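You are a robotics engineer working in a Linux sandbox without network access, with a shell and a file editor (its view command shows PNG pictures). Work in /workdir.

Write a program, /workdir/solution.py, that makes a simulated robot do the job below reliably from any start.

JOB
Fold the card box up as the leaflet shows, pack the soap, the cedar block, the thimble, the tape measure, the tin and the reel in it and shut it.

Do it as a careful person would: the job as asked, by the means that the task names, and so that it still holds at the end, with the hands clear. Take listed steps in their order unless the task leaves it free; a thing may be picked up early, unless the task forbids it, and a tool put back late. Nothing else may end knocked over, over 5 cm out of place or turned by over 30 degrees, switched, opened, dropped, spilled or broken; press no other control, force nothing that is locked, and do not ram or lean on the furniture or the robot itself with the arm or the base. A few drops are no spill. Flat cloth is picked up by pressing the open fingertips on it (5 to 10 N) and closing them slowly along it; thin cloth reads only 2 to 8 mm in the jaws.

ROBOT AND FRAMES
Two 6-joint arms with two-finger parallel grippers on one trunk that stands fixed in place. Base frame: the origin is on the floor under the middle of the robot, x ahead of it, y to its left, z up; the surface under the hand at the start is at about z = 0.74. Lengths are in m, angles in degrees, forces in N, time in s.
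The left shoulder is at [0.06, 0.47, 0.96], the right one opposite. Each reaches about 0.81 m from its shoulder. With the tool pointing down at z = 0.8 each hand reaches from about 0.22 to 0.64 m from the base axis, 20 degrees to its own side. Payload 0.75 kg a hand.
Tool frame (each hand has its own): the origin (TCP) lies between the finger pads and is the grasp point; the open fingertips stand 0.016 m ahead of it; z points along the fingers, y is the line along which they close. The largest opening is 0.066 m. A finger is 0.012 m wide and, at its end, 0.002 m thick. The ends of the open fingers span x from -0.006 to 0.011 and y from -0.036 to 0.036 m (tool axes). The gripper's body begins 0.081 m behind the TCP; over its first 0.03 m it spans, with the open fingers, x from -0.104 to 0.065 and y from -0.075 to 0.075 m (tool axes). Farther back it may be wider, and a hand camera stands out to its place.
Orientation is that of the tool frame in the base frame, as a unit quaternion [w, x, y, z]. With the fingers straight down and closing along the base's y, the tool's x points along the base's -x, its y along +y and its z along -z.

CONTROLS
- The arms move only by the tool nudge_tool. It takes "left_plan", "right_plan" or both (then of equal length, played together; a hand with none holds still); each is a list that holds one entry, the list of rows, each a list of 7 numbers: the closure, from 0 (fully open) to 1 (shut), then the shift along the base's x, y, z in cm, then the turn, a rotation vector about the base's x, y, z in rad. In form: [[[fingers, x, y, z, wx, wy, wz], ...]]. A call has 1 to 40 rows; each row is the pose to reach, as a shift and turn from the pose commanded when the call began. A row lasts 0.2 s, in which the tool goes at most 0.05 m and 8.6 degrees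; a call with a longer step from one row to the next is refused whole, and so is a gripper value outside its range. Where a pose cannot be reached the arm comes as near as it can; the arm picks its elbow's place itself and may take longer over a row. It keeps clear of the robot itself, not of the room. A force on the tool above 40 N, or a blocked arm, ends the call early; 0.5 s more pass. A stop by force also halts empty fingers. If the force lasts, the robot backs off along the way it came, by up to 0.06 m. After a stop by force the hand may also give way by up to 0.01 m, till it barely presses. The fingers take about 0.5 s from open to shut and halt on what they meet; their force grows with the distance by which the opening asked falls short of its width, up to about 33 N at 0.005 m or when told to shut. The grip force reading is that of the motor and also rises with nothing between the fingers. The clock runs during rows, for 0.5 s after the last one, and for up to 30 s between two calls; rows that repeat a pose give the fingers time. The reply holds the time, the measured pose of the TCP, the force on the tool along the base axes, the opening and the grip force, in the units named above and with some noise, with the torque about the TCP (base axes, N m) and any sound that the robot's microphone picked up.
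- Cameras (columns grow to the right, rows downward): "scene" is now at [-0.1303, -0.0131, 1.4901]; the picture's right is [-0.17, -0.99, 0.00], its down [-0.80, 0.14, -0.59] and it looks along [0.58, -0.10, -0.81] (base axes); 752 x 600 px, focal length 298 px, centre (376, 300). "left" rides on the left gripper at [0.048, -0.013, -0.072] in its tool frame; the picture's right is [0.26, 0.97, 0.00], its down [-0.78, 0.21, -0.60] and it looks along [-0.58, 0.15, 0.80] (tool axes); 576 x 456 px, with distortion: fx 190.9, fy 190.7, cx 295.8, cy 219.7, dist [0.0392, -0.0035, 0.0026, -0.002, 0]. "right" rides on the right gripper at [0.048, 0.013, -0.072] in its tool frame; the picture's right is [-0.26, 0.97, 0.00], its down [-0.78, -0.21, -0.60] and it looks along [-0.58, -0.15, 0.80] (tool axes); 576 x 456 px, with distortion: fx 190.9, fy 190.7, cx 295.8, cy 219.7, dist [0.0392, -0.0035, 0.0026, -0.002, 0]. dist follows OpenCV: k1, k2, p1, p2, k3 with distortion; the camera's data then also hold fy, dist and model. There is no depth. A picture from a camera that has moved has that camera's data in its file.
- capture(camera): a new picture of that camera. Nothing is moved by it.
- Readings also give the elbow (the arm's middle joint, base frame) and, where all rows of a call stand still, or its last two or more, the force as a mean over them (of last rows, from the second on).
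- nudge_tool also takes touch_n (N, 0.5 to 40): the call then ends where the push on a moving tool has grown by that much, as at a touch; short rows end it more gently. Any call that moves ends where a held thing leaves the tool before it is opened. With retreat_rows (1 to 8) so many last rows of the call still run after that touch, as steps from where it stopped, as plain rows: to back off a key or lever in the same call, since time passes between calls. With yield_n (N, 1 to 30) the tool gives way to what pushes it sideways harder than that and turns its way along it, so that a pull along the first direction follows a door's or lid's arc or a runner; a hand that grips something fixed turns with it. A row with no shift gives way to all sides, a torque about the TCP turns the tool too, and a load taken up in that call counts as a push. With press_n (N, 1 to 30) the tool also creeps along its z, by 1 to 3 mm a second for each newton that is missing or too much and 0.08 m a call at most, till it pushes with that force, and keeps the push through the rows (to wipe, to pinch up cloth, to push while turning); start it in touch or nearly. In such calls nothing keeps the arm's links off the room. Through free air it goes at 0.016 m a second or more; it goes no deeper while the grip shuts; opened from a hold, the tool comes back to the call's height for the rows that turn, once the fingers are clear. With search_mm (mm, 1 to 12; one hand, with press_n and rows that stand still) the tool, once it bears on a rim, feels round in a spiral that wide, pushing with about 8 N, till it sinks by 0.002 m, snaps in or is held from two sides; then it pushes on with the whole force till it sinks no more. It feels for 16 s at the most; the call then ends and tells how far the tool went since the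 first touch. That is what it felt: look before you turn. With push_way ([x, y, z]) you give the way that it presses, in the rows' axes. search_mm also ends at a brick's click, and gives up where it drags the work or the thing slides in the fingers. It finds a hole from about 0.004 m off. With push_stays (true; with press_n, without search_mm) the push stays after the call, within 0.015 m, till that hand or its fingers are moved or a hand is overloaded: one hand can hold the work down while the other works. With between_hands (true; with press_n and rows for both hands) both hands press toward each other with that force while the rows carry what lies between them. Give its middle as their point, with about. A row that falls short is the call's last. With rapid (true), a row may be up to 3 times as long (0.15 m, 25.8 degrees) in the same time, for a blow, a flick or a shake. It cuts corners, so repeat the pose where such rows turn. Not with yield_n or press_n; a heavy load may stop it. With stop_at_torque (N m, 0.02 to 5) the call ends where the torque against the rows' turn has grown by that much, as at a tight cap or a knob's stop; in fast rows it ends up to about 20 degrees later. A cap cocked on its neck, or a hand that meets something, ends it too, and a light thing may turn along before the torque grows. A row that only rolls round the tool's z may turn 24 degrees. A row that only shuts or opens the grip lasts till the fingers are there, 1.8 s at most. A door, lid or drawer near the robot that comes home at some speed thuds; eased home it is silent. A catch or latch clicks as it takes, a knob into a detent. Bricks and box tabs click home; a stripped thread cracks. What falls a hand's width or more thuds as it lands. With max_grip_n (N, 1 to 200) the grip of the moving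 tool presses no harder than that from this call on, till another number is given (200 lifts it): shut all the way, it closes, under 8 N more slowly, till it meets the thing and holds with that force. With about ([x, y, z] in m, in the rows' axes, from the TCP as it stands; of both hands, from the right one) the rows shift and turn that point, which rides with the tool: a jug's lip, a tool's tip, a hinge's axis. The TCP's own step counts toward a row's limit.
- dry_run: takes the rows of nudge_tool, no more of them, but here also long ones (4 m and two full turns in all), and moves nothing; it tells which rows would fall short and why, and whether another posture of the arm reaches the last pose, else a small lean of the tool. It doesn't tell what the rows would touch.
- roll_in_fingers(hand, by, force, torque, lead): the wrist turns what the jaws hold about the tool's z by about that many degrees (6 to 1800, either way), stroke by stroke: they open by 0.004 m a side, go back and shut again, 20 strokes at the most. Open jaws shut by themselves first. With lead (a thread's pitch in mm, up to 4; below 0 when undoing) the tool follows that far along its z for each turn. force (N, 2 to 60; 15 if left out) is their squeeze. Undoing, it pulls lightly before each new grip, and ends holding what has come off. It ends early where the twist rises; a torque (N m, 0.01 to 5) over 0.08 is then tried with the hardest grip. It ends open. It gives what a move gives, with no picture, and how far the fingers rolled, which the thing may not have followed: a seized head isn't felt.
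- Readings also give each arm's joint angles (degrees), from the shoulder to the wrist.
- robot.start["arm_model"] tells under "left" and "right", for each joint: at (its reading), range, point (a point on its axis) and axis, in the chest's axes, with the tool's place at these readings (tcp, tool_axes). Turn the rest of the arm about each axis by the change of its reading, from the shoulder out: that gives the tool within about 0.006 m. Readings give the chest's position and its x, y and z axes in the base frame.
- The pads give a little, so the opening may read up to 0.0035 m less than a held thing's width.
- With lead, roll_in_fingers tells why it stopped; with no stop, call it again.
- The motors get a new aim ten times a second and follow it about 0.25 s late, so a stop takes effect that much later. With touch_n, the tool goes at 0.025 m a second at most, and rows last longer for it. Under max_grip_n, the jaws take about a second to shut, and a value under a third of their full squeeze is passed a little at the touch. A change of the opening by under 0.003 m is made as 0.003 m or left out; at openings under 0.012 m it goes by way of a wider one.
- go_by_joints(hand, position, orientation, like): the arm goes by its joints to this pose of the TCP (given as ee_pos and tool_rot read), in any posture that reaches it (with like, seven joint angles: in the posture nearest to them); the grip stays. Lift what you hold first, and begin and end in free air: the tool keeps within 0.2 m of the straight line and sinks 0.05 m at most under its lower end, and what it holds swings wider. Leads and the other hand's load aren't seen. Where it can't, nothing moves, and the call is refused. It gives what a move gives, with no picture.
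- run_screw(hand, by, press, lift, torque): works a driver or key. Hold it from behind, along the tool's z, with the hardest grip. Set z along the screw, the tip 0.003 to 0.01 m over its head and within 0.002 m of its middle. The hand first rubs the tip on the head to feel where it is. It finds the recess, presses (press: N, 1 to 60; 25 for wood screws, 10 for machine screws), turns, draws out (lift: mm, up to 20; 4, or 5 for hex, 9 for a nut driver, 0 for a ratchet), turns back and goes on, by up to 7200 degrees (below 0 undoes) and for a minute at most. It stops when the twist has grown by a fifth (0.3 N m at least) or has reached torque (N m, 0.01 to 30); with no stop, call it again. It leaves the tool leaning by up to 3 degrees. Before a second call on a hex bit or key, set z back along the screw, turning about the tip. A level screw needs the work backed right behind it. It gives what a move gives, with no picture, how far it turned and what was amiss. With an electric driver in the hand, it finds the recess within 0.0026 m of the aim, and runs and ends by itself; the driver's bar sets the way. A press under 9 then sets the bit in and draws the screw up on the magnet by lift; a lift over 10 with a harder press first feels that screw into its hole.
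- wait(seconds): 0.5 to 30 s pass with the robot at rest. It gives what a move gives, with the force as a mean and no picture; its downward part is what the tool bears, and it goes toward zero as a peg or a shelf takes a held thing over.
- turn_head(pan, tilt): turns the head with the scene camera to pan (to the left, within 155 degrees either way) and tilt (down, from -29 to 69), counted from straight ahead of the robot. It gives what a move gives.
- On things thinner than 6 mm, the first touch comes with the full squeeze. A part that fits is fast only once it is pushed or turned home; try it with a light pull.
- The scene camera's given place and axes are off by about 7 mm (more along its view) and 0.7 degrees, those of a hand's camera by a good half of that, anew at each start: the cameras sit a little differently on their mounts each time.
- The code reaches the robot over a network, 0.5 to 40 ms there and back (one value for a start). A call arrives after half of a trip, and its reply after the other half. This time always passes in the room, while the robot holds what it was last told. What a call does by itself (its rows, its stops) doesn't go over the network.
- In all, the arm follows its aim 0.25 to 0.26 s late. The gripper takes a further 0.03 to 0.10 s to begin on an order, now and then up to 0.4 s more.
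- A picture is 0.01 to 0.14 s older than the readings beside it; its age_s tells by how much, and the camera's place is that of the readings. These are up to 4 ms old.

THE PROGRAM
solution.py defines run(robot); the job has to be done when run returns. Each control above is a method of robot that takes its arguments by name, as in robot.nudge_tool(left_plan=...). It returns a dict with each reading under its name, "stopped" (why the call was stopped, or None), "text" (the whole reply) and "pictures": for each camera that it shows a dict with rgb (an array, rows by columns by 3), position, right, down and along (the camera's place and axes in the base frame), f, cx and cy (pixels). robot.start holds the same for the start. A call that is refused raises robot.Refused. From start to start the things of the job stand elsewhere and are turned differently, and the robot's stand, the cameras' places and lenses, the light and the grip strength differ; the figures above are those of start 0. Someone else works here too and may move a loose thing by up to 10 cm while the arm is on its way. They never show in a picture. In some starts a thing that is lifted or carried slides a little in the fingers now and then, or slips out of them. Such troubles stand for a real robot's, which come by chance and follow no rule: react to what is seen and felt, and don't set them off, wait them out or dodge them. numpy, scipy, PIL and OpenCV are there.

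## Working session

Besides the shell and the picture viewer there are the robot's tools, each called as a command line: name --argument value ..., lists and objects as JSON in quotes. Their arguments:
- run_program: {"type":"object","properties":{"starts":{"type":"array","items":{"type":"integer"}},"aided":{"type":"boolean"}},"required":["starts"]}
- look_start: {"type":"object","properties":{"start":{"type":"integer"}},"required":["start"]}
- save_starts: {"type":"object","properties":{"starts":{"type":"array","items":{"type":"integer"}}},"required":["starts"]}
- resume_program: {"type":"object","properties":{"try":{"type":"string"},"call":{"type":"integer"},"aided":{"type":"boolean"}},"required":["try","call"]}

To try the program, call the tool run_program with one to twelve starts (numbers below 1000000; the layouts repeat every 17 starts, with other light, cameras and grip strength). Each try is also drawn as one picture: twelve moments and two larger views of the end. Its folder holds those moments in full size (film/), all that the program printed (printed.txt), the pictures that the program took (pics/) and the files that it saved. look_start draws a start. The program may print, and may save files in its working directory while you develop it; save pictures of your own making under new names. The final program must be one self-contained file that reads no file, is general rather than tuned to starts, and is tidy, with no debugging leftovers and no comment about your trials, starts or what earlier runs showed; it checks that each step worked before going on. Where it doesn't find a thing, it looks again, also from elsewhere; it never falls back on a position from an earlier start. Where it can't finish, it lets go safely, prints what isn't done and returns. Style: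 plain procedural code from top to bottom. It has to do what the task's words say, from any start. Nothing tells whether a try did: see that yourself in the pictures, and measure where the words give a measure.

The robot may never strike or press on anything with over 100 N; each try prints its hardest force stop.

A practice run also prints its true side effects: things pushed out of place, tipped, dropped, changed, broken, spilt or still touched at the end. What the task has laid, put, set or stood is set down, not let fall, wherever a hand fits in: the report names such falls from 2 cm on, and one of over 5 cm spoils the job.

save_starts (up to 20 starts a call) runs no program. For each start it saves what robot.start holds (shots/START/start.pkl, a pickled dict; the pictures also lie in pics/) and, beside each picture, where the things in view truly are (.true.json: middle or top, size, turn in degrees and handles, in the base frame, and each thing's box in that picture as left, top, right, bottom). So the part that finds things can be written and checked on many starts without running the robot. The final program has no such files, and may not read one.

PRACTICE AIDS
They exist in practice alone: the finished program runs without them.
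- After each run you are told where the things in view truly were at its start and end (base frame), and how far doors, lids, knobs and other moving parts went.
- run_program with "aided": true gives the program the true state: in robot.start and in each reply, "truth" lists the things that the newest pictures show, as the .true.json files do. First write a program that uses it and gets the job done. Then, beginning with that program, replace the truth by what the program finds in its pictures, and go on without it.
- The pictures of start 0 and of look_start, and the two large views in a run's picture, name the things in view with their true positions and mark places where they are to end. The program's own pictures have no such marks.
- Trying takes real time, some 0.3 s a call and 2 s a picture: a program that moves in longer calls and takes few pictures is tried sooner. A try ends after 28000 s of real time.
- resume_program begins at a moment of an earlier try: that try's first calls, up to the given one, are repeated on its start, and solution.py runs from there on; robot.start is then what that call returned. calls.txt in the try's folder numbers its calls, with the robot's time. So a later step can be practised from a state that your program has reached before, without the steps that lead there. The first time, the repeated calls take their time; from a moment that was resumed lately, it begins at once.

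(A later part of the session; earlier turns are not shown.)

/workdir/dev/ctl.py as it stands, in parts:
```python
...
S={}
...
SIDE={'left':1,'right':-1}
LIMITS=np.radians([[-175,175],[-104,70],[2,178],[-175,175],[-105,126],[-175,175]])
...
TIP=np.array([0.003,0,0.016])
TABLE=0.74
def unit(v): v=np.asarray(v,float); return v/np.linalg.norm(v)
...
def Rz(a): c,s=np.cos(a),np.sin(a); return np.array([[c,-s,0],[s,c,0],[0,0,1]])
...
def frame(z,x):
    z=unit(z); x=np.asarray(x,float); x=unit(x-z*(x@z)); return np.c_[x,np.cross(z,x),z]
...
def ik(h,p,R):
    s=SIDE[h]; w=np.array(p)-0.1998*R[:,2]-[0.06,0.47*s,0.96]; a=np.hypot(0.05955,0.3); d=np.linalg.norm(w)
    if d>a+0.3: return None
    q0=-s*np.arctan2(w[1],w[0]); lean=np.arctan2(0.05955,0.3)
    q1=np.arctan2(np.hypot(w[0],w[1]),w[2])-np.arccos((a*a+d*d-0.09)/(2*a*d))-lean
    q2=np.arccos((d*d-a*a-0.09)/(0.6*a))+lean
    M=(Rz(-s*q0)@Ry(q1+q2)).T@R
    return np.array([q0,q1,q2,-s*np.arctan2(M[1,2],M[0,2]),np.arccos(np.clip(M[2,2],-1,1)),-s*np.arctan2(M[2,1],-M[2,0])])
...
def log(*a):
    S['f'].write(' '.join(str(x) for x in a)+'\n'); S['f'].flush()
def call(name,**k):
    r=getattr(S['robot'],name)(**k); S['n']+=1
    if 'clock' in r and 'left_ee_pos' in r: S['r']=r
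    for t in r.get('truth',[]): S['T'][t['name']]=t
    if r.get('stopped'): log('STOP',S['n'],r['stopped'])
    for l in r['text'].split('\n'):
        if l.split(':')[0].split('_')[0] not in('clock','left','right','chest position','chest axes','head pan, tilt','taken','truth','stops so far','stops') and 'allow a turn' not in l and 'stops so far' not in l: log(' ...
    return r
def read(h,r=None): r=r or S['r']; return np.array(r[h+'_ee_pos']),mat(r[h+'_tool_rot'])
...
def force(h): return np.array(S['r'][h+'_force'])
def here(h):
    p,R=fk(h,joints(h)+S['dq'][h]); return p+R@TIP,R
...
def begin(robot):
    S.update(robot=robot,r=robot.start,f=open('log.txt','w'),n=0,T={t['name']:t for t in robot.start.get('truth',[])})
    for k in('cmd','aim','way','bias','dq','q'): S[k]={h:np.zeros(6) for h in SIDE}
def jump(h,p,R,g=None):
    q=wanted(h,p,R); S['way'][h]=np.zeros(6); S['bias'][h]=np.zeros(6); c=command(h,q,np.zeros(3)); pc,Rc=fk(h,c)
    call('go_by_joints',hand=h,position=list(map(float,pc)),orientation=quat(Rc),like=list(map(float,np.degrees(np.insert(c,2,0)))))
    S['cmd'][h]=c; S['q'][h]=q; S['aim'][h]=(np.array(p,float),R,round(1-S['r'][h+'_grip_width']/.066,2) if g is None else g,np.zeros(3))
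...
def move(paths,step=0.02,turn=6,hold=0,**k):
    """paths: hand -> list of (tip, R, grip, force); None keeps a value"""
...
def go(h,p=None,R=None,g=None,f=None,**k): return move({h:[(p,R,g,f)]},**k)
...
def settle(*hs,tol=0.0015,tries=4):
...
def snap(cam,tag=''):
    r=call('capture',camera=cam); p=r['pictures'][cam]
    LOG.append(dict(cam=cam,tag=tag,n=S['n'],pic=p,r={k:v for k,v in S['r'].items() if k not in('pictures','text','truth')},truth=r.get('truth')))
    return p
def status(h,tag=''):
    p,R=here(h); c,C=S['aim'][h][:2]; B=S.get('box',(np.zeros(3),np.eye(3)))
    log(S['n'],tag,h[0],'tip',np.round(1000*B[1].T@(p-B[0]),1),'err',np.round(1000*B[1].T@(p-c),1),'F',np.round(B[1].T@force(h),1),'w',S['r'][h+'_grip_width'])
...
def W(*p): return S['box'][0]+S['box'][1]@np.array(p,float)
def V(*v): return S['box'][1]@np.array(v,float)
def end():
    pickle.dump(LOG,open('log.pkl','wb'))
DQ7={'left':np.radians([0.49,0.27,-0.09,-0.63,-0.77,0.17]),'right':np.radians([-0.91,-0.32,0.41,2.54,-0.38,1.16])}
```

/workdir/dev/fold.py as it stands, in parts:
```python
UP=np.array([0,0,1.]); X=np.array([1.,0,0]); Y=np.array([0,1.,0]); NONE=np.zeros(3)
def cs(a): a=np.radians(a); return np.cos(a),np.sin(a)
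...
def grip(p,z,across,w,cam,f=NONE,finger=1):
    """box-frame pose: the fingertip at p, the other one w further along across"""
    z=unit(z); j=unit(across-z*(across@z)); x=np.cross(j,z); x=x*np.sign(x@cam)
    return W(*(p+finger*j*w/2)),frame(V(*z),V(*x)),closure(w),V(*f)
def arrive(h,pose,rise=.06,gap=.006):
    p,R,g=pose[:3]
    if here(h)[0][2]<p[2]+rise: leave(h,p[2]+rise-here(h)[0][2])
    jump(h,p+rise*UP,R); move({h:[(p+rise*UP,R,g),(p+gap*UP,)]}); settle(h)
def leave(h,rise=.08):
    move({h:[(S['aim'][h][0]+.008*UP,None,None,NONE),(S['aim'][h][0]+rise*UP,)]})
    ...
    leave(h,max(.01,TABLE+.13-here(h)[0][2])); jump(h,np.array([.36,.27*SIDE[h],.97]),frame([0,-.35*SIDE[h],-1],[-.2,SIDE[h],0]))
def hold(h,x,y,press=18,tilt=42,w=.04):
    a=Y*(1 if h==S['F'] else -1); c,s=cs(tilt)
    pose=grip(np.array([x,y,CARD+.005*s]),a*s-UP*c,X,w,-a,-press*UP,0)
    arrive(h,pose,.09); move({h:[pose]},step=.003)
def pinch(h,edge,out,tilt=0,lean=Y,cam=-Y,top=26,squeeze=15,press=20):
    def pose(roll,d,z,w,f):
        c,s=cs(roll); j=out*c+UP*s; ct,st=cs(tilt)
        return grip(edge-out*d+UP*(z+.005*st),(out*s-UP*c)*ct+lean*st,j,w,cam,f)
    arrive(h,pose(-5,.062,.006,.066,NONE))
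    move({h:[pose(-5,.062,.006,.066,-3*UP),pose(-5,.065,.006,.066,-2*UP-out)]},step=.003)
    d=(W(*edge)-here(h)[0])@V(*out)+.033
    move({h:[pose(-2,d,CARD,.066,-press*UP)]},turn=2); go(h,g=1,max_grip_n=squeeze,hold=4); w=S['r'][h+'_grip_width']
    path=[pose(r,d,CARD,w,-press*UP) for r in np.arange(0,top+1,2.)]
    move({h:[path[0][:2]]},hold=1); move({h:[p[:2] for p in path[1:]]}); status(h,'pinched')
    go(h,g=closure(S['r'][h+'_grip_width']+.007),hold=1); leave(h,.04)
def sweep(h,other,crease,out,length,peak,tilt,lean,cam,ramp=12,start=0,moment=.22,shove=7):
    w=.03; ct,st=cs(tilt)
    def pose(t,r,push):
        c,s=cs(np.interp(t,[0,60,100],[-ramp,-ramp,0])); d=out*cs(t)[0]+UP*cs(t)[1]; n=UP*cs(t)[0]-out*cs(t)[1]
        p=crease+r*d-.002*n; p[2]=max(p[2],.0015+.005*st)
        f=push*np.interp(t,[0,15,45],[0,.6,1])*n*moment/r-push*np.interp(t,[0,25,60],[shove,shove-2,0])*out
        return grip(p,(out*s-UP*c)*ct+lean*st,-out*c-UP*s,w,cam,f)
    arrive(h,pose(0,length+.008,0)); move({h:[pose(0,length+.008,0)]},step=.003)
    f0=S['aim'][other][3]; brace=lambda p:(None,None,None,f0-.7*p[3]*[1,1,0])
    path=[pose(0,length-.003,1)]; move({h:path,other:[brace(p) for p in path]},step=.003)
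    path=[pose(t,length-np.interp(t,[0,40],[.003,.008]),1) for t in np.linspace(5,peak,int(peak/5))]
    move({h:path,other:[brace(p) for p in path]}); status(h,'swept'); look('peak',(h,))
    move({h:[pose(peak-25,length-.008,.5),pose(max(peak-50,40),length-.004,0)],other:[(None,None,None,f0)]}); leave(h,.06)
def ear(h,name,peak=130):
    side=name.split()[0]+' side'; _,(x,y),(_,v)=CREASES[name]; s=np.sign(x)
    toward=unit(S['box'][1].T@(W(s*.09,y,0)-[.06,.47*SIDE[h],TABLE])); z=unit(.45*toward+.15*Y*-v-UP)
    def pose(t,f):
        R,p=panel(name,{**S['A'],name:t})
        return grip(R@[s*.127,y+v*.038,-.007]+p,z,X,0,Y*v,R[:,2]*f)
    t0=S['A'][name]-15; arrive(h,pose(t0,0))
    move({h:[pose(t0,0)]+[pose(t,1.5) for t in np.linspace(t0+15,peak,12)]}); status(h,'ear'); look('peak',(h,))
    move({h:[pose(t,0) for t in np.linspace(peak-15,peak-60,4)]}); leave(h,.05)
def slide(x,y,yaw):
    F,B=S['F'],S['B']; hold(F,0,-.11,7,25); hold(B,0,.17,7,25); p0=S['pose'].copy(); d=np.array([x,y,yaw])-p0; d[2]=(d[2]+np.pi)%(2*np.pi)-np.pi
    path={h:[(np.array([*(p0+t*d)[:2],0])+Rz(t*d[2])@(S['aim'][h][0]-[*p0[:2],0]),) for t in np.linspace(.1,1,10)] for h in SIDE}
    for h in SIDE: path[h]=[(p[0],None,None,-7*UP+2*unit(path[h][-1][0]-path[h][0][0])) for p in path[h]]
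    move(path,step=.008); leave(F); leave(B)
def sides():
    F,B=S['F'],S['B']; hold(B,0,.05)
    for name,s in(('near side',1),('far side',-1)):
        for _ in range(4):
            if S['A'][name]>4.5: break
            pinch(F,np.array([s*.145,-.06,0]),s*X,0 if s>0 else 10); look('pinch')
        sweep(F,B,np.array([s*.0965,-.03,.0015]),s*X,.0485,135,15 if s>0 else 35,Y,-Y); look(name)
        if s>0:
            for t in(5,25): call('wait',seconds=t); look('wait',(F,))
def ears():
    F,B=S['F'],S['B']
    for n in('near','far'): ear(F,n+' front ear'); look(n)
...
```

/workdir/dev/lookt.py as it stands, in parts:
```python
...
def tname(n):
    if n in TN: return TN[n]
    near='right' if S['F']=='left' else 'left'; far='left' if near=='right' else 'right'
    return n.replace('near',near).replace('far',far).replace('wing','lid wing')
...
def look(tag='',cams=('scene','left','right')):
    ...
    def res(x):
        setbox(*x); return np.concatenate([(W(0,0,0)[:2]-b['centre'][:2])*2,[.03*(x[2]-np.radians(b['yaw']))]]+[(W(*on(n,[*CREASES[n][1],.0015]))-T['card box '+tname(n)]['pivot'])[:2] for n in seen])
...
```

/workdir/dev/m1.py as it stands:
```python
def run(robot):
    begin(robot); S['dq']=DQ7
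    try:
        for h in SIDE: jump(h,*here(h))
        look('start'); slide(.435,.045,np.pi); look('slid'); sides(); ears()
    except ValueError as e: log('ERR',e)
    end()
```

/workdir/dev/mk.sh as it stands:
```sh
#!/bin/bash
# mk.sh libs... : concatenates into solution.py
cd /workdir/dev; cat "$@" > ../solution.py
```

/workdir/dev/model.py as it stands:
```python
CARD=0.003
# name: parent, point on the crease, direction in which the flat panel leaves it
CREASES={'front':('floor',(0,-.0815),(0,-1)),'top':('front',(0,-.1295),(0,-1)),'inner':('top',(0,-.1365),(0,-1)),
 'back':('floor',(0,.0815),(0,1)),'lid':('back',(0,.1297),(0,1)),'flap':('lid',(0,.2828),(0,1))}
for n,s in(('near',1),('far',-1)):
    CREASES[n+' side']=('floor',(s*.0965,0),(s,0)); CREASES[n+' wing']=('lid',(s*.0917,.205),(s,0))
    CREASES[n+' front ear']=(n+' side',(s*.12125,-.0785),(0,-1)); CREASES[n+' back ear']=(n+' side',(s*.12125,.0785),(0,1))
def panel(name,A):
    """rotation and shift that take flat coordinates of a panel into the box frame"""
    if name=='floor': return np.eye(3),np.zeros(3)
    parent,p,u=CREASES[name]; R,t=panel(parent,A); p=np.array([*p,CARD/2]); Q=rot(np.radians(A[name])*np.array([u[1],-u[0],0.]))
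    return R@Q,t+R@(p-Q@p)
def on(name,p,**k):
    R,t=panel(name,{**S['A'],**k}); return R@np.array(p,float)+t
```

run_program --starts '[7]' --aided true

```text
start 7: the program ran to its end; ended at 97 s after 61 calls; force stops 0; side effects: care box is still touched; picture: runs/023_start7/film.png
truly, at the start (base frame, m): card box middle [0.451, 0.01, 0.741], turned -174.0 degrees; soap middle [0.57, 0.316, 0.75], turned -145.0 degrees; card box inside top [0.451, 0.009, 0.743], turned -174.0 degrees; cedar block middle [0.404, -0.362, 0.749], turned -159.0 degrees; thimble middle [0.612, -0.432, 0.751], turned -69.0 degrees; tape measure middle [0.283, -0.286, 0.748], turned -47.0 degrees; tin middle [0.456, 0.268, 0.749], turned 136.0 degrees; reel middle [0.378, 0.354, 0.752], turned -112.0 degrees; card box inner wall middle [0.434, 0.17, 0.741], turned to 0.0 degrees (shut 90.0, open 0.0); card box wall top middle [0.437, 0.143, 0.741], turned to -0.0 degrees (shut 90.0, open 0.0); card box front wall middle [0.44, 0.116, 0.741], turned to -0.0 degrees (shut 90.0, open 0.0); card box right front ear middle [0.32, 0.104, 0.741], turned to -0.0 degrees (shut 90.0, open 0.0); card box right side middle [0.331, -0.003, 0.741], turned to 0.0 degrees (shut 90.0, open 0.0); card box left front ear middle [0.559, 0.13, 0.741], turned to -0.0 degrees (shut 90.0, open 0.0); card box right back ear middle [0.343, -0.107, 0.741], turned to 0.0 degrees (shut 90.0, open 0.0); card box left side middle [0.571, 0.024, 0.741], turned to 0.0 degrees (shut 90.0, open 0.0)
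truly, at the end (base frame, m): card box middle [0.441, 0.041, 0.741], turned -179.0 degrees; soap middle [0.57, 0.316, 0.75], turned -145.0 degrees; card box inside top [0.441, 0.039, 0.743], turned -179.0 degrees; cedar block middle [0.404, -0.362, 0.749], turned -159.0 degrees; tape measure middle [0.283, -0.286, 0.748], turned -47.0 degrees; tin middle [0.456, 0.268, 0.749], turned 136.0 degrees; reel middle [0.378, 0.354, 0.752], turned -112.0 degrees; card box back wall middle [0.443, -0.065, 0.742], turned to 0.0 degrees (shut 90.0, open 0.0); card box right side middle [0.334, 0.039, 0.764], turned to 66.2 degrees (shut 90.0, open 0.0); card box right back ear middle [0.336, -0.066, 0.763], turned to 0.0 degrees (shut 90.0, open 0.0); card box left back ear middle [0.563, -0.062, 0.742], turned to 0.0 degrees (shut 90.0, open 0.0); card box right front ear middle [0.332, 0.147, 0.763], turned to 0.0 degrees (shut 90.0, open 0.0); card box left side middle [0.561, 0.043, 0.742], turned to 0.0 degrees (shut 90.0, open 0.0); card box lid middle [0.444, -0.165, 0.742], turned to -0.0 degrees (shut 90.0, open 0.0); card box front wall middle [0.439, 0.147, 0.742], turned to 0.1 degrees (shut 90.0, open 0.0); card box right lid wing middle [0.334, -0.17, 0.742], turned to 0.0 degrees (shut 90.0, open 0.0)
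truly, parts that move: card box inner wall turns from 90 (shut) to 0 (open) degrees: 0 at the start, 0 to 0 on the way, -0 at the end; card box wall top turns from 90 (shut) to 0 (open) degrees: -0 at the start, -0 to 0.1 on the way, 0.1 at the end; card box front wall turns from 90 (shut) to 0 (open) degrees: -0 at the start, -0 to 0.1 on the way, 0.1 at the end; card box right front ear turns from 90 (shut) to 0 (open) degrees: -0 at the start, -0 to -0 on the way, 0 at the end; card box right side turns from 90 (shut) to 0 (open) degrees: 0 at the start, 0 to 132.8 on the way, 66.2 at the end; card box left front ear turns from 90 (shut) to 0 (open) degrees: -0 at the start, -0 to -0 on the way, 0 at the end; card box right back ear turns from 90 (shut) to 0 (open) degrees: 0 at the start, 0 to 0 on the way, 0 at the end; card box left side turns from 90 (shut) to 0 (open) degrees: 0 at the start, 0 to 0 on the way, 0 at the end
```

```bash
cd /workdir; cat $(ls -d runs/* | tail -1)/log.txt
```

```text
5 start |  | 0.4510 0.0102 -173.8 0.741 0
20 slid |  | 0.4360 0.0415 -177.8 0.742 0
38 pinched l tip [ 98.9 -65.7   7.6] err [-8.4 -5.7 -9.6] F [-0.9  1.4  7. ] w 0.0244
43 pinch | near side 5 | 0.4369 0.0423 -177.8 0.741 0
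51 swept l tip [ 50.2 -29.1  33.2] err [-4.1  0.9  1.6] F [3.6 0.2 3.7] w 0.0292
52 peak | near side 133 | 0.4403 0.0409 -178.9 0.741 0
57 near side | near side 66 | 0.4403 0.0409 -178.9 0.741 0
59 wait | near side 66 | 0.4403 0.0410 -178.9 0.741 0
61 wait | near side 66 | 0.4407 0.0411 -178.9 0.741 0
ERR out of reach left [0.5554 0.1032 0.804 ] [-0.0826 -0.1752 -0.9811]
```

```bash
cd /workdir; cat $(ls -d runs/* | tail -1)/calls.txt | sed -n '38,50p' | cut -c1-150; python3 - <<'E'
s=open('dev/fold.py').read()
s=s.replace("def hold(h","""def reaches(h,poses):
    for p,R,*_ in poses:
        q=ik(h,p-R@TIP,R)
        if q is None or np.any(q<LIMITS[:,0]+.07) or np.any(q>LIMITS[:,1]-.07) or abs(q[4])<.15: return False
    return True
def hold(h""")
s=s.replace("""    def pose(roll,d,z,w,f):""","""    def pose(roll,d,z,w,f=NONE):""").replace("""    arrive(h,pose(-5,.062,.006,.066,NONE))
""","""    while tilt<40 and not reaches(h,[pose(-5,.060,z,.066) for z in(0,.07)]+[pose(top,.068,0,.06)]): tilt+=4
    arrive(h,pose(-5,.062,.006,.066)); log('tilt',tilt)
""")
open('dev/fold.py','w').write(s)
E
cat > dev/m2.py <<'E'
def run(robot):
    begin(robot); S['dq']=DQ7
    try:
        for h in SIDE: jump(h,*here(h))
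        look('start'); F,B='left','right'; hold(B,0,.05); w=.03
        pinch(F,np.array([.145,-.06,0]),X); look('pinch')
        sweep(F,B,np.array([.0965,-.03,.0015]),X,.0485,90,15,Y,-Y); look('90')
        def pose(t,f):
            d=X*cs(t)[0]+UP*cs(t)[1]; n=UP*cs(t)[0]-X*cs(t)[1]
            return grip(np.array([.0965,-.03,.0015])+.04*d-.002*n,.3*Y-UP,-X,.05,-Y,n*f)
        arrive(F,pose(20,0))
        for peak,wait in((120,0),(120,0),(120,0),(120,10),(120,30),(135,0),(135,30)):
            move({F:[pose(20,0)]+[pose(t,4) for t in np.arange(50,peak+1,5)]}); look('peak',(F,))
            if wait: call('wait',seconds=wait); status(F)
            move({F:[pose(t,0) for t in np.arange(peak-10,19,-10)]}); look('rest %d'%wait,(F,))
    except ValueError as e: log('ERR',e)
    end()
E
dev/mk.sh ctl.py model.py lookt.py fold.py m2.py
```

```text
38 46.3 s nudge_tool
39 47.8 s nudge_tool
40 49.7 s nudge_tool
41 49.7 s capture
42 49.7 s capture
43 49.7 s capture
44 50.7 s nudge_tool
45 52.4 s go_by_joints
46 53.7 s nudge_tool
47 54.4 s nudge_tool
48 55.1 s nudge_tool
49 56.0 s nudge_tool
50 57.8 s nudge_tool
```

run_program --starts '[7]' --aided true

```text
start 7: the program ran to its end; ended at 167 s after 72 calls; force stops 0; side effects: care box is still touched; picture: runs/024_start7/film.png
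truly, at the start (base frame, m): card box middle [0.451, 0.01, 0.741], turned -174.0 degrees; soap middle [0.57, 0.316, 0.75], turned -145.0 degrees; card box inside top [0.451, 0.009, 0.743], turned -174.0 degrees; cedar block middle [0.404, -0.362, 0.749], turned -159.0 degrees; thimble middle [0.612, -0.432, 0.751], turned -69.0 degrees; tape measure middle [0.283, -0.286, 0.748], turned -47.0 degrees; tin middle [0.456, 0.268, 0.749], turned 136.0 degrees; reel middle [0.378, 0.354, 0.752], turned -112.0 degrees; card box inner wall middle [0.434, 0.17, 0.741], turned to 0.0 degrees (shut 90.0, open 0.0); card box wall top middle [0.437, 0.143, 0.741], turned to -0.0 degrees (shut 90.0, open 0.0); card box front wall middle [0.44, 0.116, 0.741], turned to -0.0 degrees (shut 90.0, open 0.0); card box right front ear middle [0.32, 0.104, 0.741], turned to -0.0 degrees (shut 90.0, open 0.0); card box right side middle [0.331, -0.003, 0.741], turned to 0.0 degrees (shut 90.0, open 0.0); card box left front ear middle [0.559, 0.13, 0.741], turned to -0.0 degrees (shut 90.0, open 0.0); card box right back ear middle [0.343, -0.107, 0.741], turned to 0.0 degrees (shut 90.0, open 0.0); card box left side middle [0.571, 0.024, 0.741], turned to 0.0 degrees (shut 90.0, open 0.0)
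truly, at the end (base frame, m): card box middle [0.458, 0.009, 0.741], turned -175.0 degrees; soap middle [0.57, 0.316, 0.75], turned -145.0 degrees; card box inside top [0.458, 0.007, 0.743], turned -175.0 degrees; cedar block middle [0.404, -0.362, 0.749], turned -159.0 degrees; tape measure middle [0.283, -0.286, 0.748], turned -47.0 degrees; tin middle [0.456, 0.268, 0.749], turned 136.0 degrees; reel middle [0.378, 0.354, 0.752], turned -112.0 degrees; card box right side middle [0.359, 0.001, 0.765], turned to 81.6 degrees (shut 90.0, open 0.0); card box back wall middle [0.467, -0.096, 0.741], turned to 0.0 degrees (shut 90.0, open 0.0); card box right front ear middle [0.349, 0.108, 0.765], turned to -0.8 degrees (shut 90.0, open 0.0); card box right back ear middle [0.367, -0.104, 0.765], turned to -0.8 degrees (shut 90.0, open 0.0); card box left back ear middle [0.587, -0.086, 0.742], turned to 0.0 degrees (shut 90.0, open 0.0); card box front wall middle [0.45, 0.114, 0.742], turned to 0.0 degrees (shut 90.0, open 0.0); card box left side middle [0.579, 0.019, 0.742], turned to 0.0 degrees (shut 90.0, open 0.0); card box lid middle [0.475, -0.197, 0.742], turned to -0.0 degrees (shut 90.0, open 0.0); card box wall top middle [0.447, 0.142, 0.742], turned to -0.0 degrees (shut 90.0, open 0.0)
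truly, parts that move: card box inner wall turns from 90 (shut) to 0 (open) degrees: 0 at the start, 0 to 0 on the way, -0 at the end; card box wall top turns from 90 (shut) to 0 (open) degrees: -0 at the start, -0 to -0 on the way, -0 at the end; card box front wall turns from 90 (shut) to 0 (open) degrees: -0 at the start, -0 to -0 on the way, 0 at the end; card box right front ear turns from 90 (shut) to 0 (open) degrees: -0 at the start, -5.4 to -0 on the way, -0.8 at the end; card box right side turns from 90 (shut) to 0 (open) degrees: 0 at the start, 0 to 137.1 on the way, 81.6 at the end; card box left front ear turns from 90 (shut) to 0 (open) degrees: -0 at the start, -0 to -0 on the way, -0 at the end; card box right back ear turns from 90 (shut) to 0 (open) degrees: 0 at the start, -5.4 to 0 on the way, -0.8 at the end; card box left side turns from 90 (shut) to 0 (open) degrees: 0 at the start, 0 to 0 on the way, 0 at the end
```

```bash
cd /workdir; cat $(ls -d runs/* | tail -1)/log.txt
```

```text
5 start |  | 0.4510 0.0102 -173.8 0.741 0
tilt 0
19 pinched l tip [ 97.4 -69.4   1.9] err [-11.2  -9.4 -15.3] F [-2.8  2.7  6.7] w 0.0
24 pinch | near side 3 | 0.4523 0.0102 -174.1 0.741 0
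30 swept l tip [ 78.9 -28.   45.7] err [-4.7  2.   2.9] F [ 5.1 -1.1  1.6] w 0.0307
31 peak | near side 90 | 0.4551 0.0099 -174.7 0.741 0
36 90 | near side 44 | 0.4551 0.0099 -174.6 0.741 0
43 peak | near side 117 | 0.4559 0.0100 -174.7 0.741 0
45 rest 0 | near side 58 | 0.4558 0.0100 -174.7 0.741 0
47 peak | near side 121 | 0.4560 0.0100 -174.8 0.741 0
49 rest 0 | near side 62 | 0.4560 0.0100 -174.7 0.741 0
51 peak | near side 124 | 0.4559 0.0100 -174.8 0.741 0
53 rest 0 | near side 65 | 0.4561 0.0100 -174.7 0.741 0
55 peak | near side 121 | 0.4561 0.0100 -174.9 0.741 0
56  l tip [ 49.3 -32.3  38.3] err [-4.1 -2.4  1.2] F [ 3.7 -1.8  2.3] w 0.0507
58 rest 10 | near side 72 | 0.4563 0.0100 -174.9 0.741 0
60 peak | near side 123 | 0.4567 0.0100 -174.9 0.741 0
61  l tip [ 46.8 -32.7  36.8] err [-6.8 -2.6 -0.4] F [ 3.2 -1.9  0.9] w 0.0503
63 rest 30 | near side 74 | 0.4576 0.0095 -175.2 0.741 0
65 peak | near side 135; near front ear -1; near back ear -1 | 0.4578 0.0094 -175.2 0.741 0
67 rest 0 | near side 76; near front ear -1; near back ear -1 | 0.4579 0.0093 -175.2 0.741 0
69 peak | near side 136; near front ear -2; near back ear -2 | 0.4580 0.0094 -175.2 0.741 0
70  l tip [ 39.9 -32.1  31.9] err [-4.8 -2.1  0.8] F [ 4.6 -3.   3.8] w 0.0507
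72 rest 30 | near side 82; near front ear -1; near back ear -1 | 0.4583 0.0091 -175.3 0.741 0
```

```bash
cd /workdir; python3 - <<'E'
s=open('dev/fold.py').read()
s=s.replace("status(h,'swept'); look('peak',(h,))","status(h,'swept'); call('wait',seconds=14); look('peak',(h,))")
s=s.replace("status(h,'ear'); look('peak',(h,))","status(h,'ear'); call('wait',seconds=14); look('peak',(h,))")
s=s.replace("""        if s>0:
            for t in(5,25): call('wait',seconds=t); look('wait',(F,))
""","").replace("if S['A'][name]>4.5: break","if S['A'][name]>2.8: break").replace("peak=130","peak=140")
open('dev/fold.py','w').write(s)
E
dev/mk.sh ctl.py model.py lookt.py fold.py m1.py
```

```text
(no output)
```

run_program --starts '[7]' --aided true

```text
start 7: the program ran to its end; ended at 306 s after 195 calls; force stops 0; side effects: care box is still touched; care box left back ear is still touched; picture: runs/025_start7/film.png
truly, at the start (base frame, m): card box middle [0.451, 0.01, 0.741], turned -174.0 degrees; soap middle [0.57, 0.316, 0.75], turned -145.0 degrees; card box inside top [0.451, 0.009, 0.743], turned -174.0 degrees; cedar block middle [0.404, -0.362, 0.749], turned -159.0 degrees; thimble middle [0.612, -0.432, 0.751], turned -69.0 degrees; tape measure middle [0.283, -0.286, 0.748], turned -47.0 degrees; tin middle [0.456, 0.268, 0.749], turned 136.0 degrees; reel middle [0.378, 0.354, 0.752], turned -112.0 degrees; card box inner wall middle [0.434, 0.17, 0.741], turned to 0.0 degrees (shut 90.0, open 0.0); card box wall top middle [0.437, 0.143, 0.741], turned to -0.0 degrees (shut 90.0, open 0.0); card box front wall middle [0.44, 0.116, 0.741], turned to -0.0 degrees (shut 90.0, open 0.0); card box right front ear middle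 [0.32, 0.104, 0.741], turned to -0.0 degrees (shut 90.0, open 0.0); card box right side middle [0.331, -0.003, 0.741], turned to 0.0 degrees (shut 90.0, open 0.0); card box left front ear middle [0.559, 0.13, 0.741], turned to -0.0 degrees (shut 90.0, open 0.0); card box right back ear middle [0.343, -0.107, 0.741], turned to 0.0 degrees (shut 90.0, open 0.0); card box left side middle [0.571, 0.024, 0.741], turned to 0.0 degrees (shut 90.0, open 0.0)
truly, at the end (base frame, m): card box middle [0.423, 0.044, 0.741], turned -167.0 degrees; soap middle [0.57, 0.316, 0.75], turned -145.0 degrees; card box inside top [0.423, 0.042, 0.743], turned -167.0 degrees; cedar block middle [0.404, -0.362, 0.749], turned -159.0 degrees; thimble middle [0.612, -0.432, 0.751], turned -69.0 degrees; tape measure middle [0.283, -0.286, 0.748], turned -47.0 degrees; tin middle [0.456, 0.268, 0.749], turned 136.0 degrees; reel middle [0.378, 0.354, 0.752], turned -112.0 degrees; card box left back ear middle [0.563, -0.032, 0.741], turned to -0.0 degrees (shut 90.0, open 0.0); card box front wall middle [0.399, 0.147, 0.742], turned to 0.0 degrees (shut 90.0, open 0.0); card box wall top middle [0.393, 0.174, 0.742], turned to 0.1 degrees (shut 90.0, open 0.0); card box left lid wing middle [0.577, -0.136, 0.742], turned to 0.0 degrees (shut 90.0, open 0.0); card box inner wall middle [0.387, 0.2, 0.742], turned to -0.0 degrees (shut 90.0, open 0.0); card box left side middle [0.54, 0.071, 0.741], turned to -0.0 degrees (shut 90.0, open 0.0); card box right side middle [0.323, 0.021, 0.765], turned to 77.2 degrees (shut 90.0, open 0.0); card box right front ear middle [0.299, 0.126, 0.765], turned to -0.2 degrees (shut 90.0, open 0.0)
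truly, parts that move: card box inner wall turns from 90 (shut) to 0 (open) degrees: 0 at the start, 0 to 0 on the way, -0 at the end; card box wall top turns from 90 (shut) to 0 (open) degrees: -0 at the start, -0 to 0.1 on the way, 0.1 at the end; card box front wall turns from 90 (shut) to 0 (open) degrees: -0 at the start, -0 to 0.1 on the way, 0 at the end; card box right front ear turns from 90 (shut) to 0 (open) degrees: -0 at the start, -2.3 to -0 on the way, -0.2 at the end; card box right side turns from 90 (shut) to 0 (open) degrees: 0 at the start, 0 to 135.5 on the way, 77.2 at the end; card box left front ear turns from 90 (shut) to 0 (open) degrees: -0 at the start, -0 to 0.1 on the way, 0 at the end; card box right back ear turns from 90 (shut) to 0 (open) degrees: 0 at the start, -2.2 to 144.7 on the way, 86.2 at the end; card box left side turns from 90 (shut) to 0 (open) degrees: 0 at the start, 0 to 2.8 on the way, -0 at the end
```

```bash
cd /workdir; cat $(ls -d runs/* | tail -1)/log.txt
```

```text
5 start |  | 0.4510 0.0102 -173.8 0.741 0
21 slid |  | 0.4349 0.0419 -177.7 0.742 0
tilt 0
36 pinched l tip [103.8 -60.7  10.3] err [-4.4 -0.7 -7. ] F [ 0.   3.6 11.8] w 0.0366
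41 pinch | near side 10 | 0.4350 0.0422 -177.7 0.741 0
47 swept l tip [ 51.7 -29.6  32.6] err [-2.6  0.4  1. ] F [ 5.1 -0.7  4.7] w 0.03
49 peak | near side 136; near front ear -2; near back ear -2 | 0.4365 0.0418 -178.1 0.741 0
54 near side | near side 80; near front ear -1; near back ear -1 | 0.4366 0.0419 -178.1 0.741 0
tilt 22
65 pinched l tip [-95.7 -72.7   3.3] err [  2.7 -12.7 -11. ] F [-6.8  2.5  7.2] w 0.0
   ! 66 left hand out of reach, approached as far as the arm can: row 1 (row 1: the arm can't take that pose from this posture; short by 0.0 m and 3.0 degrees)
70 pinch | near side 80; near front ear -1?; near back ear -1 | 0.4312 0.0449 -174.7 0.741 0
tilt 14
81 pinched l tip [-97.7 -70.6   2.9] err [  1.4 -10.6 -10.2] F [-7.   3.8  6.8] w 0.0
86 pinch | near side 80; near front ear -1?; near back ear -1 | 0.4280 0.0460 -172.2 0.741 0
tilt 10
98 pinched l tip [-98.2 -70.9   2.4] err [ -0.1 -10.9  -9.8] F [-6.6  3.4  6. ] w 0.0
103 pinch | near side 80; near front ear -1?; near back ear -1 | 0.4242 0.0470 -169.7 0.741 0
tilt 10
114 pinched l tip [-101.7  -69.6    2.2] err [ -0.6  -9.6 -11. ] F [-6.1  4.   7.7] w 0.0
119 pinch | near side 80; near front ear -1?; near back ear -1; far back ear 1 | 0.4210 0.0478 -167.1 0.741 0
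129 swept l tip [-38.5 -26.7  23.6] err [15.8  3.3 -8. ] F [-2.3  1.1 -1.1] w 0.03
131 peak | near side 80; near front ear -1?; near back ear -1 | 0.4210 0.0480 -166.2 0.741 0
136 far side | near side 80; near front ear -1?; near back ear -1 | 0.4210 0.0480 -166.2 0.741 0
   ! 138 left hand out of reach, approached as far as the arm can: row 4 (row 4: the arm can't take that pose from this posture; short by 0.014 m and 1.0 degrees)
143 ear l tip [ 78.8 -56.3  47.5] err [ 7.5 -1.5 10.6] F [ 1.7 -3.1  0.9] w 0.0
145 peak | near side 80; near back ear -1 | 0.4212 0.0480 -166.2 0.741 0
150 near | near side 80; near back ear -1 | 0.4212 0.0480 -166.2 0.741 0
157 ear l tip [-124.   -53.2   30.2] err [ 3.   1.6 -2.3] F [ 2.4 -2.9  0.8] w 0.0
159 peak | near side 80; near back ear -1 | 0.4237 0.0464 -167.3 0.741 0
164 far | near side 80; near back ear -1 | 0.4238 0.0464 -167.3 0.741 0
175  | near side 80; near back ear -1 | 0.4220 0.0439 -167.4 0.741 0
182 ear r tip [72.3 54.7 36.5] err [ 1.2 -0.2 -0.2] F [1.7 2.9 1.8] w 0.0
184 peak | near side 79; near back ear 145 | 0.4221 0.0438 -167.3 0.741 0
189 near | near side 77; near back ear 86 | 0.4221 0.0438 -167.3 0.741 0
ERR joint limit right [ 43.8759  69.7566  27.2892   6.5826  54.7539 -61.0389]
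```

```bash
cd /workdir; cat > dev/m2.py <<'E'
def trial(h,other,s,y,tilt,ramp,shove,down,top=12):
    out=s*X; crease=np.array([s*.0965,y,.0015]); w=.03; ct,st=cs(tilt); c,sn=cs(-ramp); name='near side' if s>0 else 'far side'
    def pose(t,r,f):
        p=crease+r*(out*cs(t)[0]+UP*cs(t)[1]); p[2]+=-.0015+.005*st+.0025*abs(sn)
        return grip(p,(out*sn-UP*c)*ct+Y*st,-out*c-UP*sn,w,-Y,f)
    if not reaches(h,[pose(0,.056,NONE),pose(0,.056,NONE)]): log('no reach',s,tilt,ramp); return
    arrive(h,pose(0,.054,NONE),.025); move({h:[pose(0,.054,-2*UP)]},step=.003)
    f0=S['aim'][other][3]
    move({h:[pose(0,.048,-2*UP-3*out),pose(0,.048,-down*UP-shove*out)],other:[(None,None,None,f0+V(*(.7*shove*out)))]},step=.003); res=[]
    def rec():
        snap(h); q=S['box'][1].T@(here(h)[0]-S['aim'][h][0]); p=S['box'][1].T@(here(h)[0]-S['box'][0])
        res.append('%.1f/%.1f'%(1000*p[2]-z0,48.5*np.sin(np.radians(S['T']['card box '+tname(name)]['now']))))
    z0=1000*(here(h)[0][2]-TABLE); F0=S['box'][1].T@force(h); e0=S['box'][1].T@(here(h)[0]-S['aim'][h][0])
    for t in(0,top/3,top*2/3,top):
        move({h:[pose(t,.048,(1+t/6)*UP-shove*out)]}); rec()
    call('wait',seconds=2); rec()
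    log(s,'tilt',tilt,'ramp',ramp,'shove',shove,'down',down,'|',*res,'|',np.round(F0,1),np.round(1000*e0,1))
    move({h:[pose(top,.058,NONE)],other:[(None,None,None,f0)]}); leave(h,.02); look('',(h,))
def run(robot):
    begin(robot); S['dq']=DQ7
    try:
        for h in SIDE: jump(h,*here(h))
        look('start'); F,B='left','right'; slide(.44,.045,np.pi); look(); hold(B,0,.01)
        for v in((0,0,7,4),(0,12,7,4),(0,12,11,4),(0,12,7,12),(20,12,7,4),(20,12,11,4),(35,12,7,4),(35,12,11,12)): trial(F,B,1,-.03,*v)
        for v in((25,0,7,4),(35,12,7,4),(35,12,11,4),(45,20,7,4),(45,20,11,12)): trial(F,B,-1,-.05,*v)
    except ValueError as e: log('ERR',e)
    end()
E
dev/mk.sh ctl.py model.py lookt.py fold.py m2.py
```

```text
(no output)
```

run_program --starts '[7]' --aided true

```text
start 7: the program ran to its end; ended at 133 s after 176 calls; force stops 0; side effects: care box is still touched; picture: runs/026_start7/film.png
truly, at the start (base frame, m): card box middle [0.451, 0.01, 0.741], turned -174.0 degrees; soap middle [0.57, 0.316, 0.75], turned -145.0 degrees; card box inside top [0.451, 0.009, 0.743], turned -174.0 degrees; cedar block middle [0.404, -0.362, 0.749], turned -159.0 degrees; thimble middle [0.612, -0.432, 0.751], turned -69.0 degrees; tape measure middle [0.283, -0.286, 0.748], turned -47.0 degrees; tin middle [0.456, 0.268, 0.749], turned 136.0 degrees; reel middle [0.378, 0.354, 0.752], turned -112.0 degrees; card box inner wall middle [0.434, 0.17, 0.741], turned to 0.0 degrees (shut 90.0, open 0.0); card box wall top middle [0.437, 0.143, 0.741], turned to -0.0 degrees (shut 90.0, open 0.0); card box front wall middle [0.44, 0.116, 0.741], turned to -0.0 degrees (shut 90.0, open 0.0); card box right front ear middle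 [0.32, 0.104, 0.741], turned to -0.0 degrees (shut 90.0, open 0.0); card box right side middle [0.331, -0.003, 0.741], turned to 0.0 degrees (shut 90.0, open 0.0); card box left front ear middle [0.559, 0.13, 0.741], turned to -0.0 degrees (shut 90.0, open 0.0); card box right back ear middle [0.343, -0.107, 0.741], turned to 0.0 degrees (shut 90.0, open 0.0); card box left side middle [0.571, 0.024, 0.741], turned to 0.0 degrees (shut 90.0, open 0.0)
truly, at the end (base frame, m): card box middle [0.446, 0.04, 0.741], turned -180.0 degrees; soap middle [0.57, 0.316, 0.75], turned -145.0 degrees; card box inside top [0.446, 0.038, 0.743], turned -180.0 degrees; cedar block middle [0.404, -0.362, 0.749], turned -159.0 degrees; tape measure middle [0.283, -0.286, 0.748], turned -47.0 degrees; tin middle [0.456, 0.268, 0.749], turned 136.0 degrees; reel middle [0.378, 0.354, 0.752], turned -112.0 degrees; card box right side middle [0.325, 0.039, 0.741], turned to 0.0 degrees (shut 90.0, open 0.0); card box back wall middle [0.447, -0.066, 0.742], turned to 0.0 degrees (shut 90.0, open 0.0); card box right front ear middle [0.324, 0.147, 0.742], turned to 0.0 degrees (shut 90.0, open 0.0); card box front wall middle [0.445, 0.146, 0.742], turned to 0.0 degrees (shut 90.0, open 0.0); card box left side middle [0.566, 0.041, 0.742], turned to 0.0 degrees (shut 90.0, open 0.0); card box right back ear middle [0.326, -0.066, 0.742], turned to 0.0 degrees (shut 90.0, open 0.0); card box left back ear middle [0.567, -0.064, 0.742], turned to 0.0 degrees (shut 90.0, open 0.0); card box wall top middle [0.445, 0.173, 0.742], turned to 0.1 degrees (shut 90.0, open 0.0); card box left front ear middle [0.565, 0.149, 0.742], turned to 0.0 degrees (shut 90.0, open 0.0)
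truly, parts that move: card box inner wall turns from 90 (shut) to 0 (open) degrees: 0 at the start, 0 to 0 on the way, -0 at the end; card box wall top turns from 90 (shut) to 0 (open) degrees: -0 at the start, -0 to 0.1 on the way, 0.1 at the end; card box front wall turns from 90 (shut) to 0 (open) degrees: -0 at the start, -0 to 0.1 on the way, 0 at the end; card box right front ear turns from 90 (shut) to 0 (open) degrees: -0 at the start, -0 to -0 on the way, 0 at the end; card box right side turns from 90 (shut) to 0 (open) degrees: 0 at the start, 0 to 12.2 on the way, 0 at the end; card box left front ear turns from 90 (shut) to 0 (open) degrees: -0 at the start, -0 to -0 on the way, 0 at the end; card box right back ear turns from 90 (shut) to 0 (open) degrees: 0 at the start, 0 to 0 on the way, 0 at the end; card box left side turns from 90 (shut) to 0 (open) degrees: 0 at the start, 0 to 0 on the way, 0 at the end
```

```bash
cd /workdir; cat $(ls -d runs/* | tail -1)/log.txt
```

```text
5 start |  | 0.4510 0.0102 -173.8 0.741 0
21  |  | 0.4397 0.0420 -177.7 0.742 0
1 tilt 0 ramp 0 shove 7 down 4 | 0.2/0.0 5.7/-0.0 9.4/-0.0 13.3/0.0 14.2/0.0 | [11.9 -3.7  8.7] [-0.3  0.5  1.6]
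49  |  | 0.4398 0.0423 -177.7 0.741 0
1 tilt 0 ramp 12 shove 7 down 4 | 0.1/0.0 0.6/0.9 3.1/3.4 7.6/8.0 8.5/8.8 | [10.6 -3.   4.6] [-1.6 -1.5 -0.3]
66  |  | 0.4401 0.0423 -177.8 0.741 0
1 tilt 0 ramp 12 shove 11 down 4 | 0.4/0.3 1.0/1.0 3.9/4.1 7.5/7.6 8.4/8.4 | [13.5 -2.   4.5] [-1.8 -1.  -0.5]
84  |  | 0.4426 0.0418 -178.4 0.741 0
1 tilt 0 ramp 12 shove 7 down 12 | 0.1/0.1 2.9/2.8 6.0/5.9 7.0/7.0 7.8/7.8 | [ 7.5 -1.2  8.7] [-1.3 -0.6 -0.9]
105  |  | 0.4430 0.0414 -178.6 0.741 0
1 tilt 20 ramp 12 shove 7 down 4 | 0.1/0.0 2.5/2.5 5.6/5.7 9.1/9.2 9.7/9.8 | [ 8.8 -0.6  3.1] [-0.9  0.7 -0.4]
123  |  | 0.4430 0.0411 -178.6 0.741 0
1 tilt 20 ramp 12 shove 11 down 4 | -0.0/-0.0 2.0/1.9 5.7/5.6 9.6/9.7 10.3/10.2 | [13.5 -2.   6.9] [-1.6 -0.3 -0.6]
140  |  | 0.4437 0.0407 -178.9 0.741 0
1 tilt 35 ramp 12 shove 7 down 4 | 0.1/0.0 1.9/1.9 4.9/5.0 7.7/7.8 8.2/8.3 | [ 9.4 -5.6  8.3] [-0.9 -1.  -0.3]
159  |  | 0.4439 0.0404 -178.8 0.741 0
1 tilt 35 ramp 12 shove 11 down 12 | 0.2/0.1 2.1/2.0 5.1/5.0 16.7/-0.0 18.0/0.0 | [14.7 -3.8 17. ] [-1.4  0.7 -0.4]
176  |  | 0.4458 0.0402 -179.5 0.741 0
no reach -1 25 0
no reach -1 35 12
no reach -1 35 12
no reach -1 45 20
no reach -1 45 20
```

```bash
cd /workdir
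cat > dev/fold.py <<'E'
UP=np.array([0,0,1.]); X=np.array([1.,0,0]); Y=np.array([0,1.,0]); NONE=np.zeros(3)
BODY=np.array([[x,y,z] for x in(-.104,.065) for y in(-.075,.075) for z in(-.097,-.127)])
def cs(a): a=np.radians(a); return np.cos(a),np.sin(a)
def closure(w): return float(np.clip(1-w/.066,0,1))
def grip(p,z,across,w,cam,f=NONE,finger=1):
    """box-frame pose: the fingertip at p, the other one w further along across"""
    z=unit(z); j=unit(across-z*(across@z)); x=np.cross(j,z); x=x*np.sign(x@cam)
    return W(*(p+finger*j*w/2)),frame(V(*z),V(*x)),closure(w),V(*f)
def reaches(h,poses):
    for p,R,*_ in poses:
        q=ik(h,p-R@TIP,R); b=p+BODY@R.T
        if q is None or np.any(q<LIMITS[:,0]+.09) or np.any(q>LIMITS[:,1]-.09) or q[4]<.25: return False
        if np.any((b[:,0]<.195)&(b[:,2]<.85)) or b[:,2].min()<TABLE+.004: return False
    return True
def choose(h,options,poses):
    for o in options:
        P=poses(o)
        if reaches(h,P+[(P[0][0]+.05*UP,P[0][1])]): log('   chose',o); return P
    raise ValueError('no way to reach')
def arrive(h,pose,rise=.05,gap=.006):
    p,R,g=pose[:3]
    if here(h)[0][2]<p[2]+rise: leave(h,p[2]+rise-here(h)[0][2])
    jump(h,p+rise*UP,R); move({h:[(p+rise*UP,R,g),(p+gap*UP,)]}); settle(h)
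def leave(h,rise=.08):
    move({h:[(S['aim'][h][0]+.008*UP,None,None,NONE),(S['aim'][h][0]+rise*UP,)]})
def park(h):
    leave(h,max(.01,TABLE+.13-here(h)[0][2])); jump(h,np.array([.36,.27*SIDE[h],.97]),frame([0,-.35*SIDE[h],-1],[-.2,SIDE[h],0]))
def hold(h,x,y,press=18,tilts=(40,30,50,20),w=.04):
    a=Y*(1 if h==S['F'] else -1)
    pose,=choose(h,tilts,lambda t:[grip(np.array([x,y,CARD+.005*cs(t)[1]]),a*cs(t)[1]-UP*cs(t)[0],X,w,-a,-press*UP,0)])
    arrive(h,pose,.09); move({h:[pose]},step=.003); S['press']=press
def both(h,path,**k):
    other='left' if h=='right' else 'right'
    return move({h:path,other:[(None,None,None,-S['press']*UP-.7*p[3]*[1,1,0]) for p in path]},**k)
def sweep(h,crease,out,length,peak,lean,cam,ramp=12,moment=.2,shove=7,dwell=14):
    def poses(tilt):
        ct,st=cs(tilt)
        def pose(t,r,f):
            c,s=cs(np.interp(t,[0,40,90],[-ramp,-ramp,0])); p=crease+r*(out*cs(t)[0]+UP*cs(t)[1])+UP*(.005*st-.001)
            return grip(p,(out*s-UP*c)*ct+lean*st,-out*c-UP*s,.03,cam,f)
        def push(t):
            return np.interp(t,[0,15,45],[.2,.6,1])*(UP*cs(t)[0]-out*cs(t)[1])*moment/length-np.interp(t,[0,25,60],[shove,shove-2,0])*out
        arc=[pose(t,length-np.interp(t,[0,15,50],[0,0,.007]),push(t)) for t in np.linspace(0,peak,1+int(peak/4))]
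        return [pose(0,length+.006,-2.5*UP),pose(0,length,-2.5*UP-3*out),pose(0,length,-4*UP-shove*out)]+arc+[pose(peak-20,length-.007,push(peak)/3),pose(peak*.5,length-.004,NONE)]
    P=choose(h,range(0,50,5),poses)
    arrive(h,P[0]); both(h,P[:3],step=.003); both(h,P[3:-2]); status(h,'swept')
    if dwell: call('wait',seconds=dwell)
    look('peak',(h,)); both(h,P[-2:]); leave(h,.06)
def ear(h,name,peak=140):
    _,(x,y),(_,v)=CREASES[name]; s=np.sign(x); toward=unit([1,1,0]*(S['box'][1].T@(W(s*.09,y,0)-[.06,.47*SIDE[h],0])))
    def poses(tilt):
        def pose(t,f):
            R,p=panel(name,{**S['A'],name:t})
            return grip(R@[s*.127,y+v*.038,-.007]+p,toward*cs(tilt)[1]-UP*cs(tilt)[0],X,0,Y*v,R[:,2]*f)
        t0=S['A'][name]
        return [pose(t0-15,0)]+[pose(t,1.5) for t in np.linspace(t0,peak,12)]+[pose(t,0) for t in np.linspace(peak-15,peak-60,4)]
    P=choose(h,range(0,60,8),poses)
    arrive(h,P[0]); move({h:P[:-4]}); status(h,'ear'); call('wait',seconds=12); look('peak',(h,)); move({h:P[-4:]}); leave(h,.05)
def slide(x,y,yaw):
    F,B=S['F'],S['B']; hold(F,0,-.11,7,(25,15,35,45)); hold(B,0,.17,7,(25,15,35,45)); p0=S['pose'].copy(); d=np.array([x,y,yaw])-p0; d[2]=(d[2]+np.pi)%(2*np.pi)-np.pi
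    path={h:[(np.array([*(p0+t*d)[:2],0])+Rz(t*d[2])@(S['aim'][h][0]-[*p0[:2],0]),) for t in np.linspace(.1,1,10)] for h in SIDE}
    for h in SIDE: path[h]=[(p[0],None,None,-7*UP+2*unit(path[h][-1][0]-path[h][0][0])) for p in path[h]]
    move(path,step=.008); leave(F); leave(B)
def sides():
    F,B=S['F'],S['B']
    for name,s,x in(('far side',-1,.39),('near side',1,.44)):
        slide(x,.04,np.pi); look('slid'); hold(B,0,.02)
        for _ in range(3):
            if S['A'][name]>70: break
            sweep(F,np.array([s*.0965,-.04,.0015]),s*X,.0485,134,Y,-Y); look(name)
        leave(B)
def ears():
    F,B=S['F'],S['B']
    park(B); hold(F,0,-.04); look()
    for n in('near','far'): ear(B,n+' back ear'); look(n)
    park(F); hold(B,0,.02); look()
    for n in('near','far'): ear(F,n+' front ear'); look(n)
def front():
    F,B=S['F'],S['B']
    for _ in range(3):
        if S['A']['front']>20: break
        sweep(F,np.array([0,-.0815,.0015]),-Y,.102,80,X,X,ramp=20,shove=5,moment=.25,dwell=5); look('front')
    def pose(y,z,e,w,fy,fz):
        c,s=cs(e); return grip(np.array([0,y,z]),Y*c-UP*s,-Y*s-UP*c,w,X,Y*fy+UP*fz)
    P=[pose(-.0815-.083*cs(t)[0],.0015+.083*cs(t)[1],45,.02,3*cs(t)[1]*(t>30),3*cs(t)[0]*(t>30)) for t in np.linspace(15,85,8)]
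    Q=[pose(-.078-.036*cs(t)[0],.05+.036*cs(t)[1],45,np.interp(t,[90,150],[.02,.045]),6*cs(t)[1]+1,6*cs(t)[0]) for t in np.linspace(90,155,6)]
    def die(e,w,z,fy,fz): return pose(-.083+w*cs(e)[1],z+w*cs(e)[0],e,w,fy,fz)
    D=[die(55,.043,.03,6,-6),die(70,.04,.03,6,-6),die(90,.036,.028,6,-5),die(93,.028,.022,6,-4),die(95,.018,.02,6,-3),die(95,.008,.02,6,-3)]
    p=P[0]; arrive(F,(p[0]-V(0,.02,0),)+p[1:]); 
    for seg in [P,Q[:3],Q[3:]]+[[d] for d in D]:
        both(F,seg); status(F); look('roll')
    go(F,g=1,max_grip_n=25,hold=5); status(F); look('squeezed'); call('wait',seconds=10)
    both(F,[die(90,.03,.02,0,0)]); leave(F); look('done')
E
cat > dev/m1.py <<'E'
def run(robot):
    begin(robot); S['dq']=DQ7
    try:
        for h in SIDE: jump(h,*here(h))
        look('start'); sides(); ears(); front()
    except ValueError as e: log('ERR',e)
    end()
E
dev/mk.sh ctl.py model.py lookt.py fold.py m1.py
```

```text
(no output)
```

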